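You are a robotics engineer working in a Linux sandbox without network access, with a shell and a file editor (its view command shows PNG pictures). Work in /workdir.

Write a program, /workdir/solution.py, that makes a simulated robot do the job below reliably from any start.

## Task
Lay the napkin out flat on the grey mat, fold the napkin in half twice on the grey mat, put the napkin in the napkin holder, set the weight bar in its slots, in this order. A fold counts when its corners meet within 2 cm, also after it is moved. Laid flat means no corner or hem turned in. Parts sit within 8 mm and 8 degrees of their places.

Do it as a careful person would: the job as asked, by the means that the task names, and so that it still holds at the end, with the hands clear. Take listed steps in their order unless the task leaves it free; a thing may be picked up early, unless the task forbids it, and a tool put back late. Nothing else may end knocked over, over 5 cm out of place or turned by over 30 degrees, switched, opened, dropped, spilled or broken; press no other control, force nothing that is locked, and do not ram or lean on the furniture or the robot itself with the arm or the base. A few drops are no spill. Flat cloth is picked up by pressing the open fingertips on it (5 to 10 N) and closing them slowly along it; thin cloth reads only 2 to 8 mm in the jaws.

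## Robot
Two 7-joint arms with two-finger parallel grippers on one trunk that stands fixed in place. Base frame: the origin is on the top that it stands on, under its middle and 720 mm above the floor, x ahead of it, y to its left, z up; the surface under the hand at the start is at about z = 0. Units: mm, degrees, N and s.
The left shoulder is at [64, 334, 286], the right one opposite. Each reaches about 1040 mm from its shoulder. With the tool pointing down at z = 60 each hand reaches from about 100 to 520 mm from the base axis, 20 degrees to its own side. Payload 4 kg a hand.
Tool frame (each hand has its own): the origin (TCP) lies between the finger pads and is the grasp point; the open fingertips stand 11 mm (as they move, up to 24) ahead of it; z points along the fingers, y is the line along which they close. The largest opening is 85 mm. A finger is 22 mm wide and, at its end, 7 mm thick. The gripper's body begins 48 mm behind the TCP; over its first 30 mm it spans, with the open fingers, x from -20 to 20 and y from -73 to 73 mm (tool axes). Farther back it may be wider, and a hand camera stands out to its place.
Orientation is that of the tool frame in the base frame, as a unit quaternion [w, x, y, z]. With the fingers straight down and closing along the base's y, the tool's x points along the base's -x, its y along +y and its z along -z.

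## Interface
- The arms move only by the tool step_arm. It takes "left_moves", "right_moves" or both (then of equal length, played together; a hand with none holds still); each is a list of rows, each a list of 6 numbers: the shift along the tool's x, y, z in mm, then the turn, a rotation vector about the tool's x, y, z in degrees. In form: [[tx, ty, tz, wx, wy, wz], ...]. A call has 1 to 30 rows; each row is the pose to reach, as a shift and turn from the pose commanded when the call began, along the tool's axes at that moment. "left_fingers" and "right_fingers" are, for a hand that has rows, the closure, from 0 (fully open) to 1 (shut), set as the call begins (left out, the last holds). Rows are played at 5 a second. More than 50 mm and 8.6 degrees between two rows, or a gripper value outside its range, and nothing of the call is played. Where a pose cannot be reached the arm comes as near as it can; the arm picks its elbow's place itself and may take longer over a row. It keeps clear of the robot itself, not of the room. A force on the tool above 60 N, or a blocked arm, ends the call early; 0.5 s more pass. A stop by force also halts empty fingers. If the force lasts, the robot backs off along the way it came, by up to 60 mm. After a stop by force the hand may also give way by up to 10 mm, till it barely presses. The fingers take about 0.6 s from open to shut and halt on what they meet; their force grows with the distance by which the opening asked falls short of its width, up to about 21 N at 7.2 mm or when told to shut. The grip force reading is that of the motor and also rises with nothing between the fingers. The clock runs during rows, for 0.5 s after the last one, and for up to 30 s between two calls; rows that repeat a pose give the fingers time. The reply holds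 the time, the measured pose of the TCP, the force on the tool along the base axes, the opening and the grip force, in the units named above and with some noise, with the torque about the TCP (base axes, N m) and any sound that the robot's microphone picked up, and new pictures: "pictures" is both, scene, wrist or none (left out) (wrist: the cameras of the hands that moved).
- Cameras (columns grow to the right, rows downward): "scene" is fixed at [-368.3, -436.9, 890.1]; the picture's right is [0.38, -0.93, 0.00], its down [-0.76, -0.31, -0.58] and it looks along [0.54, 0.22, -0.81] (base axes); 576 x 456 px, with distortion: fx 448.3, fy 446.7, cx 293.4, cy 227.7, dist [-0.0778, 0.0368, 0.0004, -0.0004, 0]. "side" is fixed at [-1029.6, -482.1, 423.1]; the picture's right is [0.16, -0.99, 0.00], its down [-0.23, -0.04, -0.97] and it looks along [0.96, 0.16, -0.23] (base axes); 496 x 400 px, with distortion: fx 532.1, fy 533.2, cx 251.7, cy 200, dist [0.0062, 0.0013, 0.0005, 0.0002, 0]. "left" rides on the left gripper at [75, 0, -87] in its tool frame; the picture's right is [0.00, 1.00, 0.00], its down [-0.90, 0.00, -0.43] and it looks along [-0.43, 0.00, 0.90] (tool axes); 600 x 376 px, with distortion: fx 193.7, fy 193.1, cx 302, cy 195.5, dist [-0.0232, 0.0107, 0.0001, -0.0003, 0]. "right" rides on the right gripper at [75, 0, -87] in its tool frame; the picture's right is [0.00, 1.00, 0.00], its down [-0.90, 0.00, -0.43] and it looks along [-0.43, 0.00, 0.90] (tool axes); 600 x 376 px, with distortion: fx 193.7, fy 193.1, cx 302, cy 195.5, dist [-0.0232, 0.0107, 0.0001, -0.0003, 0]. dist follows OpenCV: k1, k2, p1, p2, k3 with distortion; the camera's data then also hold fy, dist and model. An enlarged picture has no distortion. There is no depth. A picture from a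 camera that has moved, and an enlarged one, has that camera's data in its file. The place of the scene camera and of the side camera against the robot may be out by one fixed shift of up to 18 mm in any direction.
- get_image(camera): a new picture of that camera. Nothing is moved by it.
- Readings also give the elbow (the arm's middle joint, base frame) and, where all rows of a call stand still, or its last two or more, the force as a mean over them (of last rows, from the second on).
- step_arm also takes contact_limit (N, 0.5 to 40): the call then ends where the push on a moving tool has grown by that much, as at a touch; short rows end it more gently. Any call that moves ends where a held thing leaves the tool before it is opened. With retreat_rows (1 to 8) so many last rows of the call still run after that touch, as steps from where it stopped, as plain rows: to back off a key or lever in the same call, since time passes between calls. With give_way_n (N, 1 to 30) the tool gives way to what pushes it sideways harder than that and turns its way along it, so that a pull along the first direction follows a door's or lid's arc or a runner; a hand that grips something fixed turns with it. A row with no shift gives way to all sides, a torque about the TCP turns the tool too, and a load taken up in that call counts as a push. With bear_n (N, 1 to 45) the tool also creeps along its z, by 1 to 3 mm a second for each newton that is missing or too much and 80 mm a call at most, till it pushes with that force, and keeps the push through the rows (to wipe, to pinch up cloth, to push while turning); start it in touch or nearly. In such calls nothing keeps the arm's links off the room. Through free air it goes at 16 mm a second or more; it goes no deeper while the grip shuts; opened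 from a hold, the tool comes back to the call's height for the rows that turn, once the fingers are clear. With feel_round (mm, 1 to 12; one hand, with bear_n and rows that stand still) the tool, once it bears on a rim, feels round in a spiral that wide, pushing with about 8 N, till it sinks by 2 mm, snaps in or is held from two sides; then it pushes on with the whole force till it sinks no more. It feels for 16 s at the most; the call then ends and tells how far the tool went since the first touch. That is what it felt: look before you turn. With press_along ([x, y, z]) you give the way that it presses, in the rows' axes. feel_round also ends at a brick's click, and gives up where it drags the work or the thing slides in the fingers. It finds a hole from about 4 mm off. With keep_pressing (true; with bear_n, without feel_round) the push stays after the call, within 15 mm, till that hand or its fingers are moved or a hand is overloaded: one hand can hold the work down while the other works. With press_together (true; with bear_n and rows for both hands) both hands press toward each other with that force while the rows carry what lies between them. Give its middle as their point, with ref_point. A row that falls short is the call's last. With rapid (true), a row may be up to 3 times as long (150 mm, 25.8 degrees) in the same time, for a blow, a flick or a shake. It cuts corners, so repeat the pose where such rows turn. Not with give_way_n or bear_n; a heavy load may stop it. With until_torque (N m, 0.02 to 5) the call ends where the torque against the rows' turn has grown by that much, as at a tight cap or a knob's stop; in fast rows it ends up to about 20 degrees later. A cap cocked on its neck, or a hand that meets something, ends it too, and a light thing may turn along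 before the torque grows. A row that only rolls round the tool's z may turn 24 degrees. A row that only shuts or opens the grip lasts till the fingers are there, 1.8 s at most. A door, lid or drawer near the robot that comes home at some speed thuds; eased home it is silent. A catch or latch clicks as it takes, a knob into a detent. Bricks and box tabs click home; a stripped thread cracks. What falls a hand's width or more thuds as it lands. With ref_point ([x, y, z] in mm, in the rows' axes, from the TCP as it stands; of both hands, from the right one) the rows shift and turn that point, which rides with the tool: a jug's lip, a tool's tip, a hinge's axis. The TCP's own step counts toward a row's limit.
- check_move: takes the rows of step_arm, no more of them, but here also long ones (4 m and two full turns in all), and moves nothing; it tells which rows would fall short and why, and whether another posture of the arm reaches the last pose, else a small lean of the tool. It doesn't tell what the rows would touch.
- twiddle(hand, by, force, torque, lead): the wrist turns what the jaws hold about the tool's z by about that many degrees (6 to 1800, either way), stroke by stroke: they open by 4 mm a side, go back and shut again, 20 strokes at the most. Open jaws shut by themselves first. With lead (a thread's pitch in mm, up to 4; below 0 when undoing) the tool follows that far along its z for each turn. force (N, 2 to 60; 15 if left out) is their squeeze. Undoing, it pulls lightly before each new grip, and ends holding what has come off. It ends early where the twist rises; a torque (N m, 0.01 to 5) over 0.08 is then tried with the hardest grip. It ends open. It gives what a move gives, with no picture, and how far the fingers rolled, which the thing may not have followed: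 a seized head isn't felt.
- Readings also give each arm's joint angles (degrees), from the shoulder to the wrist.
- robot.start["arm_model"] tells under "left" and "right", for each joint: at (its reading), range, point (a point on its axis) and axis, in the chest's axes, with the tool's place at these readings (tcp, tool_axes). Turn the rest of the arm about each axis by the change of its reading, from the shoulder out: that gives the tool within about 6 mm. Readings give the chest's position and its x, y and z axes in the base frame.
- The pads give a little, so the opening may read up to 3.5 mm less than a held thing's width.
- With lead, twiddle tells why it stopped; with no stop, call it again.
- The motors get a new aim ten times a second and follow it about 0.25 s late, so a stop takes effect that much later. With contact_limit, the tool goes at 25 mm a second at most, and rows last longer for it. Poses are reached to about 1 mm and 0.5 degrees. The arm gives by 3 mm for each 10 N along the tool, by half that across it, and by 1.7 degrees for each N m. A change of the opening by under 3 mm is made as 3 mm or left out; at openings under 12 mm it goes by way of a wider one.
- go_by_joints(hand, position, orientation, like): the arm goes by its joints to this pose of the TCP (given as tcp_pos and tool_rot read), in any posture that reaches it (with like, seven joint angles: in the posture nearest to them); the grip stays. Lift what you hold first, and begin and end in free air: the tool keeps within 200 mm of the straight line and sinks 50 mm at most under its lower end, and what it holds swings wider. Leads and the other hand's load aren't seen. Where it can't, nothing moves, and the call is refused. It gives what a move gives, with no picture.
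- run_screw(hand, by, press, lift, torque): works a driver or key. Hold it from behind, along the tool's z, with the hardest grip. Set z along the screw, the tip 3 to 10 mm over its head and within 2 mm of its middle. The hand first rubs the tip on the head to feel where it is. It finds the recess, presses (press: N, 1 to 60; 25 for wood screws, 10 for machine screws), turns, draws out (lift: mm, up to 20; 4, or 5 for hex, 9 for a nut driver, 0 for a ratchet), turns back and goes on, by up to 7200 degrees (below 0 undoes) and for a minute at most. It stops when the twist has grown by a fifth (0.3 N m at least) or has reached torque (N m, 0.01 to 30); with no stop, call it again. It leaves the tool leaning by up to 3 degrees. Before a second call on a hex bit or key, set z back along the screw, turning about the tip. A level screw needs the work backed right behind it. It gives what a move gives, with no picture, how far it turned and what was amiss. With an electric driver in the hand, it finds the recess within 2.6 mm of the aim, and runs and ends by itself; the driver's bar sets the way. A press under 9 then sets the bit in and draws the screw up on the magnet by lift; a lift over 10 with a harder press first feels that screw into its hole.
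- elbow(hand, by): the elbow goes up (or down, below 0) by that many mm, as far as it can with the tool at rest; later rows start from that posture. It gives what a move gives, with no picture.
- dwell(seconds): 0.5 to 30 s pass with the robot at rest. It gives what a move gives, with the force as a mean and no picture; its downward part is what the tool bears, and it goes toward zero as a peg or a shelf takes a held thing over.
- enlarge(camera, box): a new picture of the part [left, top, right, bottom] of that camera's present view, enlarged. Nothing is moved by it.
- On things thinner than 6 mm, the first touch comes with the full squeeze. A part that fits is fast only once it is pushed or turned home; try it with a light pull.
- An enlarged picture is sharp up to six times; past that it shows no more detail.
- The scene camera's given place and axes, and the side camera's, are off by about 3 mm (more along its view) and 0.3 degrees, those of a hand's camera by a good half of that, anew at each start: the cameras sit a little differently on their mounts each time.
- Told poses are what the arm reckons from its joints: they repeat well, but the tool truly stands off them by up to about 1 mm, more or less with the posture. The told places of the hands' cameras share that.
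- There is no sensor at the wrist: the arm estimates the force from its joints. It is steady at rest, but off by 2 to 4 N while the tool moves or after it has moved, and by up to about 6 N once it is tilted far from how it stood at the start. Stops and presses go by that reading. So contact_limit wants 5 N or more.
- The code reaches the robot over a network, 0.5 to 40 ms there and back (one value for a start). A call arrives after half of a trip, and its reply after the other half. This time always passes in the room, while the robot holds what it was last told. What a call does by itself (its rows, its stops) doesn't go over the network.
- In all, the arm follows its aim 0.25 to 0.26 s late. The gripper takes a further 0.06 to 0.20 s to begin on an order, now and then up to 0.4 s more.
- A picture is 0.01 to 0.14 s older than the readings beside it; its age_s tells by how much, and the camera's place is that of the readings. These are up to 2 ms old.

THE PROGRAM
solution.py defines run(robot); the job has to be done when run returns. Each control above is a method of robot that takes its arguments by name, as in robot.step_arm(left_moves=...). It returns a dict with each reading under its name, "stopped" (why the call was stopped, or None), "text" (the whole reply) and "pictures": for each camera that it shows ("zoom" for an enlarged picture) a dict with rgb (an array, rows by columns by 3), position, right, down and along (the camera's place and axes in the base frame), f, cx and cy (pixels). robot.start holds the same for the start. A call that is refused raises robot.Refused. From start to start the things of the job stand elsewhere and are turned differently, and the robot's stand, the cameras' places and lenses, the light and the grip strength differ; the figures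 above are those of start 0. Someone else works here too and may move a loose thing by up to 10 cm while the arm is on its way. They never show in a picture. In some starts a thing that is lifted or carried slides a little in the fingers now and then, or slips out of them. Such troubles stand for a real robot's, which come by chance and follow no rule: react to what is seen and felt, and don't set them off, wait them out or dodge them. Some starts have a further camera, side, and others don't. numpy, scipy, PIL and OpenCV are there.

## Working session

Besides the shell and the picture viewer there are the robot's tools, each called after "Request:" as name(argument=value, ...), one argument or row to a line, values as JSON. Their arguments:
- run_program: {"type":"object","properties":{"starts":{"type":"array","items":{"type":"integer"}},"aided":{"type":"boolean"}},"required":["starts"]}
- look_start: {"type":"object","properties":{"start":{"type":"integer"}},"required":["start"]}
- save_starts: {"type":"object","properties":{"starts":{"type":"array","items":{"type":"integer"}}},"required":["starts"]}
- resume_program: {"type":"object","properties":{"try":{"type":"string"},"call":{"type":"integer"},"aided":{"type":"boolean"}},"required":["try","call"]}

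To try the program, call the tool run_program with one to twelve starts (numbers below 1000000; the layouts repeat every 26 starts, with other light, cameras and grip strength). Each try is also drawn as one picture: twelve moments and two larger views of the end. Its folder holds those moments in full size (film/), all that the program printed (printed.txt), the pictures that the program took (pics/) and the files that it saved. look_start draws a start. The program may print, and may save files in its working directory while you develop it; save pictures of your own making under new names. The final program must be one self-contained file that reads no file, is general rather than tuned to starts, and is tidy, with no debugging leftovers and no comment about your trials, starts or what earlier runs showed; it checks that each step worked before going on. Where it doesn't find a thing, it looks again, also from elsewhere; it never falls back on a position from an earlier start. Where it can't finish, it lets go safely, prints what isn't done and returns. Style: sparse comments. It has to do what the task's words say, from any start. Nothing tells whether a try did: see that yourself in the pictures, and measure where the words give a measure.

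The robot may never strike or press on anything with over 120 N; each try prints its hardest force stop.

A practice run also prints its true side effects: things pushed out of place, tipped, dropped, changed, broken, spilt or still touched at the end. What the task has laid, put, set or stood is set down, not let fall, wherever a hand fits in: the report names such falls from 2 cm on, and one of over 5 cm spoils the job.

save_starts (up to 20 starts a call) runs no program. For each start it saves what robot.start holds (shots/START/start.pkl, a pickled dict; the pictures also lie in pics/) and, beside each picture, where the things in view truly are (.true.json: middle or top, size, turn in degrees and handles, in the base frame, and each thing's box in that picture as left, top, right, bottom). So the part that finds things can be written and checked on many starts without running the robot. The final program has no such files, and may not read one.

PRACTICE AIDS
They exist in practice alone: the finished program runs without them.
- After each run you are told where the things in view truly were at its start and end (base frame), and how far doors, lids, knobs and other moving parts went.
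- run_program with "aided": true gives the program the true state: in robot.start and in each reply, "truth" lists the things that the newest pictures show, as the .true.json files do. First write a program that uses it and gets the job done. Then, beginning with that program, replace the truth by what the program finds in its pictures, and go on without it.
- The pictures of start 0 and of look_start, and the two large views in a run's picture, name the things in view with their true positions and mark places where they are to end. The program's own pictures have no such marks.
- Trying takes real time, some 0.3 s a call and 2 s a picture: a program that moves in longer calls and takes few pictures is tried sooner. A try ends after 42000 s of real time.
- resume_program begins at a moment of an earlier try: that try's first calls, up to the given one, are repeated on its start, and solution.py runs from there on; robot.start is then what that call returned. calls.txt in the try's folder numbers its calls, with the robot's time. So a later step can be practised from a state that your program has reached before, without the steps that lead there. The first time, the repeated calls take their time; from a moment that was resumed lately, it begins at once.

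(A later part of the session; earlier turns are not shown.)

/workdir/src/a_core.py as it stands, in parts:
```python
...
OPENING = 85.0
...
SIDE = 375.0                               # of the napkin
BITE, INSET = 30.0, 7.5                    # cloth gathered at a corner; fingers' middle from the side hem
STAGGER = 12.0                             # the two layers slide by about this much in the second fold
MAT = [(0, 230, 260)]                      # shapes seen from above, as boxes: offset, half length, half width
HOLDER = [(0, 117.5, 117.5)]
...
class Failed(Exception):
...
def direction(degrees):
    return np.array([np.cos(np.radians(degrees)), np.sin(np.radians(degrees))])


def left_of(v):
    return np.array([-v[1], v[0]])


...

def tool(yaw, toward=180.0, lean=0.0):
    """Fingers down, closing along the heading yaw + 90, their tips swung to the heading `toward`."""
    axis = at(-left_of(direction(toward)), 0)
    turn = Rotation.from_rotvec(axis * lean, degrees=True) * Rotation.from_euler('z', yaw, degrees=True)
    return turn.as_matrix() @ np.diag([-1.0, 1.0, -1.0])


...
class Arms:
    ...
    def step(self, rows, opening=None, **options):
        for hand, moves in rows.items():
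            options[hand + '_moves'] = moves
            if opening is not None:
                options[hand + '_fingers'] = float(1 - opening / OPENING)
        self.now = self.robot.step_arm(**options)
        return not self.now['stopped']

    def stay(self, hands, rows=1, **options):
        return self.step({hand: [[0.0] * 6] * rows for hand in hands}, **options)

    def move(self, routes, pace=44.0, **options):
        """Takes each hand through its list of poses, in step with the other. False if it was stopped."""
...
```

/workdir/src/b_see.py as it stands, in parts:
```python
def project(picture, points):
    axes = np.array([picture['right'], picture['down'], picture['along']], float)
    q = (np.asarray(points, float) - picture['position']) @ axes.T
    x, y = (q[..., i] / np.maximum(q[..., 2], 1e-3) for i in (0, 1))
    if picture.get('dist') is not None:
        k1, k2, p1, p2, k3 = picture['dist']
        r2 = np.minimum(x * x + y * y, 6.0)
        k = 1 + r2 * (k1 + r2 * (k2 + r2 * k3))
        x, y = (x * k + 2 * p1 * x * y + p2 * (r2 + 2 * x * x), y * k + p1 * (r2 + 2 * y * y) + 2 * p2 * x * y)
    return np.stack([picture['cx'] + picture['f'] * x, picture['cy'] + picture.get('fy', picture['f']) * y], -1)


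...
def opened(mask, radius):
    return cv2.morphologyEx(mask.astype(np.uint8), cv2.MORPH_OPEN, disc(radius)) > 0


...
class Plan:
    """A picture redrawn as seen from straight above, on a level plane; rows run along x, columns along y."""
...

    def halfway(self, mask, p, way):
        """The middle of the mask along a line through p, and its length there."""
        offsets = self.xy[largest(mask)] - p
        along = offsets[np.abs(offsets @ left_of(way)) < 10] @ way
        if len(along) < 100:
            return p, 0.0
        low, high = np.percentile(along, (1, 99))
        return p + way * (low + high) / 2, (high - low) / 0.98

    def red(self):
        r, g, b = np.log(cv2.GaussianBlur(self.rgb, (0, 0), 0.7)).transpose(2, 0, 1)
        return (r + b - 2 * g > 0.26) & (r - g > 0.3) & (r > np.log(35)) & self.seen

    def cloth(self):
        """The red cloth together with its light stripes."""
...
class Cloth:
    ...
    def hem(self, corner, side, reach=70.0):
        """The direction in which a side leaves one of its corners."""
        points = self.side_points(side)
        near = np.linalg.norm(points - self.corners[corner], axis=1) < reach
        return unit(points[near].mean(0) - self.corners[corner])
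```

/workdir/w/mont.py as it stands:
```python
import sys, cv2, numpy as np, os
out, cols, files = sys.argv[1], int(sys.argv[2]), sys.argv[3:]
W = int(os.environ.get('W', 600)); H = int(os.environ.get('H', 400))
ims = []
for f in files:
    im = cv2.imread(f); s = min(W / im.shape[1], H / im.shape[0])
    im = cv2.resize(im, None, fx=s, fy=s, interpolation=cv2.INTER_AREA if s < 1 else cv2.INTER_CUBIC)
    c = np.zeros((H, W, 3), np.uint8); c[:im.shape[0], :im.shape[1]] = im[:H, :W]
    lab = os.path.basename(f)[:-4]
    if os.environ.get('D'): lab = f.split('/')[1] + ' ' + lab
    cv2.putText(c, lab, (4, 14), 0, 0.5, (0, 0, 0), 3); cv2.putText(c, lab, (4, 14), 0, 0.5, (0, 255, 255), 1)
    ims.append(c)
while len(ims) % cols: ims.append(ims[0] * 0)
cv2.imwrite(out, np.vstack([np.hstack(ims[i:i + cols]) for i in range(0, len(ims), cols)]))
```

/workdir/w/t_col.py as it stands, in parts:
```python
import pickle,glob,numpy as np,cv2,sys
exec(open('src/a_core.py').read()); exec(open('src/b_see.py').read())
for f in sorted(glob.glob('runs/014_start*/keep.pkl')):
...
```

View /workdir/w/m0.png

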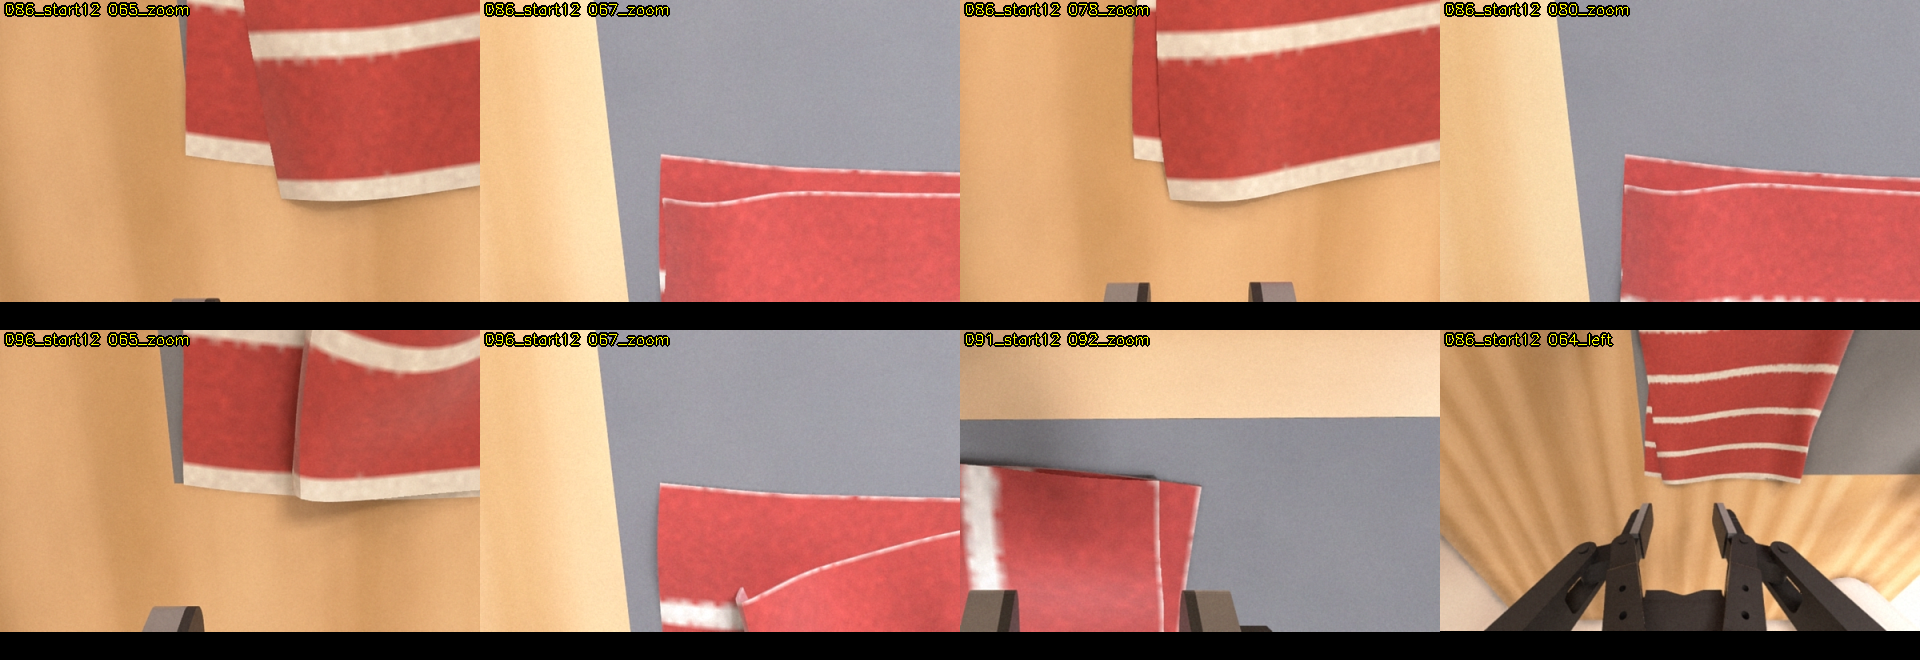

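```bash
cd /workdir && ls shots | tr '\n' ' '; python3 - <<'E'
import json,glob,numpy as np,os
for s in sorted(map(int,os.listdir('shots'))):
    f=sorted(glob.glob(f'shots/{s}/pics/*scene*.true.json'))
    t=json.load(open(f[0]))
    t=t if isinstance(t,list) else t.get('things',t)
    n=[x for x in t if x['name']=='napkin'][0]
    c=np.array(n['own_corners'])
    far=(c[2]+c[3]-c[0]-c[1])[:2]
    print(s,np.round(n['centre']).astype(int).tolist(),c.astype(int).tolist(),n['lies_open'],n['top_z'],round(np.degrees(np.arctan2(far[1],far[0]))))
E
W=240 H=200 D=1 python3 w/mont.py w/m0.png 7 $(for s in $(seq 0 25); do ls shots/$s/pics/*scene.png; done)
```

```text
0 1 10 11 12 13 14 15 16 17 18 19 2 20 21 22 23 24 25 3 4 5 6 7 8 9 0 [184, -89, 10] [[99, 96, 8], [20, -163, 1], [156, -241, 4], [326, 29, 2]] 0.57 45.0 -22
1 [239, -159, 11] [[129, 10, 8], [87, -256, 1], [210, -273, 13], [341, -21, 1]] 0.53 45.0 -8
2 [209, -63, 10] [[65, 79, 1], [72, -196, 1], [211, -198, 12], [352, 112, 24]] 0.56 41.0 4
3 [221, -142, 11] [[81, -4, 1], [103, -277, 1], [221, -274, 2], [278, 8, 2]] 0.53 48.0 3
4 [215, -120, 10] [[74, 35, 1], [73, -244, 1], [212, -250, 13], [299, 17, 2]] 0.57 43.0 -4
5 [235, -65, 12] [[85, 71, 14], [97, -201, 1], [256, -192, 2], [367, 108, 3]] 0.56 50.0 6
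6 [223, -140, 10] [[77, 4, 1], [87, -268, 1], [228, -286, 1], [293, 24, 1]] 0.55 43.0 0
7 [267, -108, 11] [[80, -24, 1], [197, -272, 1], [341, -230, 4], [317, 104, 4]] 0.58 45.0 24
8 [208, -118, 11] [[108, 52, 1], [57, -217, 1], [187, -249, 6], [298, 14, 1]] 0.52 44.0 -12
9 [263, -126, 12] [[169, 49, 1], [106, -214, 1], [229, -245, 19], [394, 11, 32]] 0.51 47.0 -11
10 [213, -107, 10] [[58, 20, 1], [100, -248, 1], [217, -226, 25], [264, 46, 2]] 0.54 45.0 8
11 [199, -152, 10] [[139, 38, 1], [30, -213, 1], [144, -271, 18], [402, -52, 21]] 0.54 44.0 -21
12 [193, -150, 11] [[129, 37, 1], [25, -216, 1], [153, -303, 2], [294, -48, 3]] 0.53 46.0 -30
13 [233, -118, 10] [[52, -37, 1], [171, -284, 1], [328, -260, 4], [222, 45, 1]] 0.53 47.0 18
14 [218, -121, 11] [[155, 64, 1], [55, -190, 1], [170, -231, 19], [315, -20, 4]] 0.52 45.0 -24
15 [253, -35, 11] [[91, 86, 1], [154, -182, 1], [311, -185, 3], [283, 127, 2]] 0.54 46.0 6
16 [270, -94, 10] [[187, 85, 1], [112, -180, 1], [231, -221, 9], [381, 42, 1]] 0.54 43.0 -15
17 [255, -62, 9] [[172, 120, 8], [97, -141, 1], [232, -210, 8], [345, 53, 9]] 0.54 42.0 -24
18 [263, -122, 10] [[116, 21, 1], [142, -254, 1], [280, -261, 6], [336, 53, 28]] 0.55 44.0 4
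19 [184, -84, 11] [[92, 95, 5], [24, -170, 1], [146, -222, 12], [303, 55, 9]] 0.53 46.0 -15
20 [206, -129, 11] [[112, 58, 1], [46, -214, 1], [200, -282, 4], [368, 8, 4]] 0.58 45.0 -16
21 [215, -169, 11] [[146, 22, 1], [54, -237, 1], [178, -331, 14], [307, -50, 4]] 0.51 46.0 -30
22 [252, -140, 12] [[91, -24, 1], [150, -290, 1], [294, -282, 10], [325, 57, 27]] 0.52 44.0 13
23 [185, -159, 10] [[74, 9, 1], [41, -262, 1], [164, -279, 13], [278, -26, 2]] 0.54 46.0 -9
24 [266, -130, 12] [[101, -7, 1], [161, -273, 1], [314, -282, 11], [296, -13, 34]] 0.52 52.0 -2
25 [247, -68, 10] [[165, 106, 1], [92, -159, 2], [211, -177, 2], [344, 56, 4]] 0.53 41.0 -13
```

```bash
cd /workdir && grep -h -o 'STOP.*' runs/*/log.txt | sed -E 's/row [0-9]+/row N/' | sort | uniq -c | sort -rn | head; grep -h -o -i 'stopped in row[^|]*' runs/*/printed.txt | sed -E 's/row [0-9]+/row N/' | cut -c1-200 | sort | uniq -c | sort -rn | head -5; for s in 0 7 12; do echo start $s; sed -E 's/ F\[[^]]*\]//g; s/ r[0-9]+ / /' runs/015_start$s/log.txt | grep -v press | cut -c1-170; done
```

```text
      7 STOP stopped in row N (right hand): the held thing left the tool; the comma
      5 STOP stopped in row N (left hand): the arm was blocked (arm near the other 
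      1 STOP stopped in row N (right hand): the force on the tool changed by as muc
      1 STOP stopped in row N (left hand): the held thing left the tool; the comman
      1 STOP stopped in row N (left hand): the arm was blocked (upper arm on someth
      1 STOP stopped in row N (left hand): the arm was blocked (forearm on somethin
      2 stopped in row N (right hand): the held thing left the tool; the commanded pose is now the measured one
      2 stopped in row N (right hand): the arm was blocked (hand on something outside); the commanded pose is now the measured one
      1 stopped in row N (right hand): the held thing left the tool; the commanded pose is now the measured one ('l', [254.2, 68.9, 186.1], -0.9, 2.0, 21.9) ('r', [254.7, -269.4, 189.1], 1.3, 0.0, 0.1)
      1 stopped in row N (right hand): the held thing left the tool; l[291, 41, 85] F[0, 0, -1] w2.0 r[287, -234, 87] F[-1, 0, 1] w0.0 
start 0
survey:12        t3.7 l[330,131,388] w85.1 r[421,-560,268] w85.1 | [[99,96,8],[20,-163,1],[156,-241,4],[326,29,2]] 0.57 45.0
   SEEN area 0.564 corners [[101, 94], [28, -162], [197, -282], [356, 30]] len [267.0, 208.0, 350.0, 263.0] square [[95, 80], [21, -132], [224, -303], [388, 7]]
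drag:17          t15.4 l[610,69,2] w0.0 r[609,-251,1] w0.0 | [[305,62,1],[339,-302,1],[580,-264,4],[614,88,6]] 0.84 19.0
rise:2           t16.3 l[609,71,70] w0.0 r[608,-250,71] w0.0 | [[305,62,1],[339,-302,1],[582,-269,2],[612,88,2]] 0.85 16.0
survey:12        t19.4 l[331,130,388] w85.1 r[421,-560,267] w85.1 | [[305,62,1],[339,-302,1],[582,-269,2],[612,88,2]] 0.85 16.0
   SEEN area 0.824 corners [[310, 62], [340, -296], [636, -281], [640, 91]] len [360.0, 297.0, 372.0, 331.0] square [[311, 63], [338, -294], [640, -275], [645, 90]]
shake_out:1      t26.5 l[328,25,-2] w48.8 r[351,-255,-2] w48.8 | [[306,54,1],[338,-294,1],[582,-269,2],[612,88,2]] 0.84 16.0
shake_out:1      t32.0 l[328,24,1] w3.9 r[352,-255,1] w2.3 | [[306,34,0],[337,-272,1],[582,-270,2],[609,87,2]] 0.81 16.0
shake_out:3      t33.1 l[343,24,38] w2.1 r[366,-254,39] w2.3 | [[322,30,27],[351,-263,24],[582,-270,2],[609,87,2]] 0.78 52.0
shake_out:12     t36.2 l[479,49,400] w2.1 r[481,-230,400] w2.3 | [[459,55,390],[465,-238,386],[509,-279,73],[543,81,82]] 0.18 415.0
shake_out:21     t41.0 l[124,51,13] w2.1 r[125,-229,11] w2.3 | [[104,54,10],[106,-241,12],[476,-281,1],[463,98,1]] 0.9 34.0
shake_out:1      t42.1 l[124,51,13] w48.1 r[125,-229,11] w48.3 | [[103,52,1],[106,-266,1],[476,-281,1],[464,98,1]] 0.93 17.0
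shake_out:2      t43.0 l[169,50,83] w48.1 r[171,-229,82] w48.3 | [[103,52,1],[106,-266,1],[476,-281,1],[464,98,1]] 0.93 17.0
survey:12        t46.1 l[332,131,387] w85.1 r[420,-560,268] w85.1 | [[103,52,1],[106,-266,1],[476,-281,1],[464,98,1]] 0.93 17.0
   SEEN area 0.902 corners [[104, 64], [112, -262], [472, -275], [461, 97]] len [326.0, 360.0, 372.0, 359.0] square [[119, 53], [110, -262], [483, -283], [469, 95]]
start 7
survey:12        t3.0 l[329,132,388] w85.1 r[421,-560,267] w85.1 | [[80,-24,1],[197,-272,1],[341,-230,4],[317,104,4]] 0.58 45.0
   SEEN area 0.559 corners [[83, -23], [198, -264], [395, -238], [316, 103]] len [268.0, 198.0, 350.0, 264.0] square [[89, -29], [173, -254], [423, -224], [372, 107]]
drag:13          t11.5 l[610,71,1] w0.0 r[610,-251,2] w0.0 | [[279,34,1],[341,-277,1],[583,-267,3],[625,102,13]] 0.81 23.0
rise:2           t12.4 l[610,72,70] w0.0 r[609,-252,71] w0.0 | [[279,34,1],[341,-277,1],[584,-263,2],[638,100,11]] 0.84 23.0
survey:12        t15.5 l[330,131,388] w85.1 r[420,-558,269] w85.1 | [[279,34,1],[341,-277,1],[584,-263,2],[638,100,11]] 0.84 23.0
   SEEN area 0.814 corners [[280, 34], [342, -272], [634, -270], [636, 100]] len [312.0, 291.0, 371.0, 363.0] square [[280, 36], [345, -286], [635, -269], [651, 95]]
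shake_out:1      t26.2 l[304,3,1] w2.5 r[357,-238,2] w0.0 | [[284,12,0],[377,-284,3],[584,-264,2],[638,99,11]] 0.81 27.0
shake_out:3      t27.2 l[314,9,30] w2.0 r[370,-241,33] w0.0 | [[295,14,17],[342,-282,1],[584,-264,2],[638,99,11]] 0.82 43.0 STOP stopped in row 3 (right hand): the held t
shake_out:12     t30.9 l[480,49,400] w2.0 r[480,-230,400] w0.0 | [[463,56,385],[482,126,86],[487,-18,13],[517,124,86]] 0.12 413.0
shake_out:21     t35.6 l[126,50,12] w2.0 r[124,-227,13] w0.0 | [[104,60,11],[368,78,1],[426,-19,1],[373,126,1]] 0.33 38.0
shake_out:1      t36.7 l[126,50,12] w48.4 r[125,-227,13] w48.4 | [[100,68,1],[368,78,1],[426,-19,2],[373,126,1]] 0.34 38.0
shake_out:2      t37.6 l[171,50,82] w48.4 r[170,-227,83] w48.4 | [[100,68,1],[368,78,1],[426,-19,2],[373,126,1]] 0.34 38.0
survey:12        t40.5 l[330,130,388] w85.1 r[422,-560,267] w85.1 | [[100,68,1],[368,78,1],[426,-19,2],[373,126,1]] 0.34 38.0
   SEEN area 0.318 corners [[366, 126], [101, 44], [443, -62], [496, 64]] len [278.0, 358.0, 136.0, 143.0] square [[363, 119], [24, 59], [471, -71], [511, 61]]
start 12
survey:12        t2.9 l[330,131,388] w85.2 r[421,-560,267] w85.2 | [[129,37,1],[25,-216,1],[153,-303,2],[294,-48,3]] 0.53 46.0
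   SEEN area 0.529 corners [[130, 34], [26, -216], [196, -335], [346, -58]] len [271.0, 207.0, 315.0, 235.0] square [[123, 20], [13, -204], [228, -351], [376, -75]]
drag:18          t13.8 l[609,69,1] w0.0 r[607,-248,2] w0.0 | [[320,102,1],[315,-263,1],[580,-253,13],[597,84,1]] 0.84 18.0
rise:2           t14.7 l[609,71,71] w0.0 r[606,-249,70] w0.0 | [[320,102,1],[315,-263,1],[583,-266,9],[596,90,2]] 0.85 12.0
survey:12        t17.7 l[331,132,389] w85.2 r[421,-561,266] w85.2 | [[320,102,1],[315,-263,1],[583,-266,9],[596,90,2]] 0.85 12.0
   SEEN area 0.833 corners [[322, 100], [317, -263], [622, -272], [636, 97]] len [363.0, 305.0, 369.0, 315.0] square [[324, 103], [312, -259], [633, -271], [646, 89]]
shake_out:2      t25.8 l[338,60,-2] w48.4 r[330,-222,-2] w49.2 | [[321,91,1],[316,-255,1],[583,-266,9],[596,91,2]] 0.84 17.0
shake_out:1      t31.4 l[337,59,1] w2.4 r[331,-221,1] w2.4 | [[319,71,0],[315,-236,1],[584,-270,6],[595,90,2]] 0.82 16.0
shake_out:3      t32.5 l[352,58,39] w2.4 r[345,-221,38] w2.4 | [[335,66,28],[329,-228,24],[584,-270,6],[595,90,2]] 0.79 54.0
shake_out:12     t35.5 l[480,51,399] w2.4 r[481,-231,399] w2.4 | [[462,55,387],[465,-238,385],[516,-279,76],[527,86,80]] 0.17 414.0
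shake_out:21     t40.2 l[127,50,12] w2.4 r[124,-232,13] w2.4 | [[107,59,12],[106,-244,13],[477,-285,1],[477,95,2]] 0.94 32.0
shake_out:1      t41.3 l[126,50,11] w48.0 r[124,-232,13] w48.0 | [[107,82,2],[107,-266,1],[477,-284,1],[478,95,2]] 0.97 19.0
shake_out:2      t42.4 l[172,50,82] w48.0 r[170,-232,83] w48.0 | [[107,82,2],[107,-266,1],[477,-284,1],[478,95,2]] 0.97 19.0
survey:12        t45.3 l[331,131,387] w85.2 r[423,-559,266] w85.2 | [[107,82,2],[107,-266,1],[477,-284,1],[478,95,2]] 0.97 19.0
   SEEN area 0.964 corners [[107, 82], [107, -264], [472, -282], [473, 92]] len [346.0, 365.0, 375.0, 366.0] square [[115, 85], [109, -268], [480, -285], [481, 89]]
```

```bash
cd /workdir && W=400 H=400 D=1 python3 w/mont.py w/m0.png 4 $(for s in 0 7 12; do ls runs/015_start$s/s0[1-4]*.png; done); ls runs/015_start7
```

```text
calls.txt
film
film.png
log.txt
pics
printed.txt
s01_survey.png
s02_survey.png
s03_survey.png
solution.py
```

View /workdir/w/m0.png

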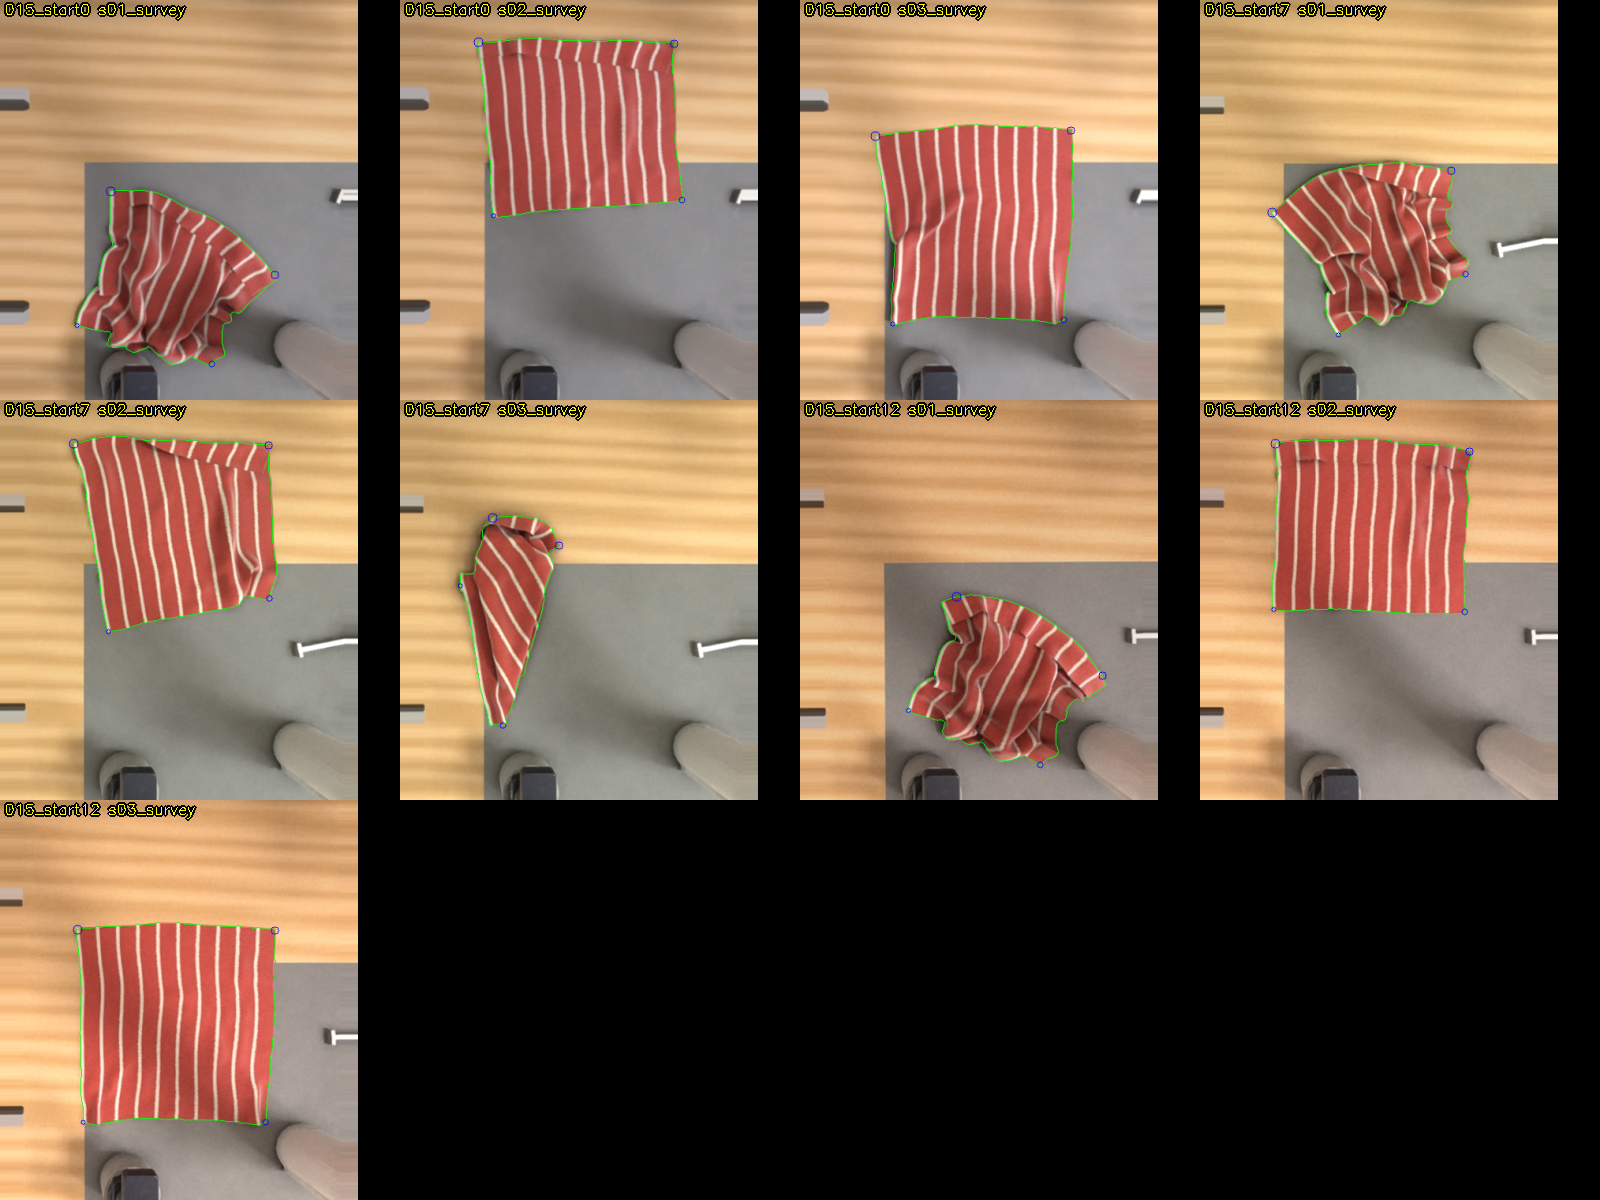

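```bash
cd /workdir && cp src/c_job.py w/c_job_old3.py && python3 - <<'E'
import re
p='src/a_core.py'; s=open(p).read()
s=s.replace("""BITE, INSET = 30.0, 7.5                    # cloth gathered at a corner; fingers' middle from the side hem
STAGGER = 12.0                             # the two layers slide by about this much in the second fold
""","""BITE, INSET = 31.0, 7.5                    # cloth gathered at a corner; fingers' middle from the side hem
STAGGER = 8.0                              # between two layers, so that the lower can be wedged under the upper
""")
s=s.replace("""def tool(yaw,""","""def each(value, hand):
    return value[hand] if isinstance(value, dict) else value


def tool(yaw,""",1)
s=s.replace("float(1 - opening / OPENING)","float(1 - each(opening, hand) / OPENING)")
old=s[s.index("        self.now = self.robot.step_arm(**options)"):s.index("    def stay(")]
s=s.replace(old,"""        self.now = self.robot.step_arm(**options)
        stopped = self.now['stopped']
        if stopped and 'held thing' not in stopped and 'contact_limit' not in options:
            raise Failed('an arm was stopped: ' + stopped)
        return not stopped

""")
open(p,'w').write(s)

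p='src/b_see.py'; s=open(p).read()
old=s[s.index("    def halfway("):s.index("    def red(")]
s=s.replace(old,'''    def edge(self, mask, p, way, half=6.0):
        """The point at which a line from p leaves the mask for good."""
        offsets = self.xy[mask] - p
        along = offsets[np.abs(offsets @ left_of(way)) < half] @ way
        if len(along) < 30:
            raise Failed('the napkin is not where it was expected')
        return p + way * np.sort(along)[-int(half / self.cell)]

    def stripes(self):
        return opened(self.cloth() & ~self.red(), 1.5 / self.cell)

    def first_stripe(self, p, way):
        """How far from p the middle of the first stripe lies that crosses a line, or None."""
        offsets = self.xy[self.stripes()] - p
        along = offsets[(np.abs(offsets @ left_of(way)) < 8) & (offsets @ way > 22) & (offsets @ way < 75)] @ way
        if len(along) * self.cell ** 2 < 50:
            return None
        return np.median(along[along < np.percentile(along, 5) + 10])

    def stripe_ends(self, start):
        """Where the stripes that cross the row at x = start end or jump sideways, as they do at an upper hem."""
        _, labels = cv2.connectedComponents(self.stripes().astype(np.uint8))
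        first, span, ends = int((start - self.low[0]) / self.cell), int(2.5 / self.cell), []
        for label in np.unique(labels[first])[1:]:
            stripe = (labels == label)[first:]
            rows = np.count_nonzero(stripe.any(1))
            if rows * self.cell > 20:
                middle = (stripe[:rows] * self.xy[0, :, 1]).sum(1) / stripe[:rows].sum(1)
                jumps = np.abs(middle[2 * span:] - middle[:-2 * span])[:-span // 2]
                last = np.argmax(jumps) + span if jumps.max() > 3.5 else rows - 1
                ends.append((start + last * self.cell, middle[last - span]))
        return np.array(ends).reshape(-1, 2)

''')
open(p,'w').write(s)
E
cat > w/t_ends.py <<'E'
import json,sys,glob
exec(open('src/a_core.py').read()); exec(open('src/b_see.py').read())
def pic(f):
    d=json.load(open(f[:-4]+'.json')); d['rgb']=cv2.imread(f)[...,::-1]; d['position']=np.array(d['position']); return d
ims=[]
for f,c,t in [('086_start12/pics/064_left',(414,80),(391,92)),('086_start12/pics/077_left',(416,80),(407,92)),('096_start12/pics/064_left',(410,80),(382,78)),('086_start12/pics/066_right',(400,-292),(400,-281)),('096_start12/pics/066_right',(400,-293),(381,-267))]:
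    c=np.array(c,float); P=Plan(pic('runs/'+f+'.png'),c-110,c+110,2.5,0.75,fingers=True)
    e=P.stripe_ends(c[0]-65); m=P.cloth()
    print(f,c,t,[(np.round(q,1).tolist(),round(P.edge(m,q,direction(0),3)[0]-q[0],1)) for q in e])
    im=P.rgb.clip(0,255).astype(np.uint8); im[P.stripes()]=(0,255,0)
    for q in e: cv2.drawMarker(im,tuple(((q-P.low)/P.cell).astype(int)[::-1].tolist()),(0,0,255),0,9)
    ims.append(im[::-1,::-1,::-1][:290,:290])
cv2.imwrite('w/m0.png',np.hstack(ims))
E
python3 w/t_ends.py
```

```text
086_start12/pics/064_left [414.  80.] (391, 92) [([400.8, -24.0], np.float64(0.0)), ([397.8, 13.9], np.float64(8.2)), ([395.5, 52.1], np.float64(15.0)), ([389.5, 88.5], np.float64(0.8))]
086_start12/pics/077_left [416.  80.] (407, 92) [([411.0, -25.5], np.float64(0.0)), ([410.2, 13.1], np.float64(0.0)), ([410.2, 51.4], np.float64(5.2)), ([407.2, 88.1], np.float64(0.0))]
096_start12/pics/064_left [410.  80.] (382, 78) [([369.0, 1.5], np.float64(31.5)), ([405.8, 39.4], np.float64(0.0)), ([408.8, 76.1], np.float64(0.0))]
086_start12/pics/066_right [ 400. -292.] (400, -281) [([383.0, -248.2], np.float64(18.8))]
096_start12/pics/066_right [ 400. -293.] (381, -267) []
```

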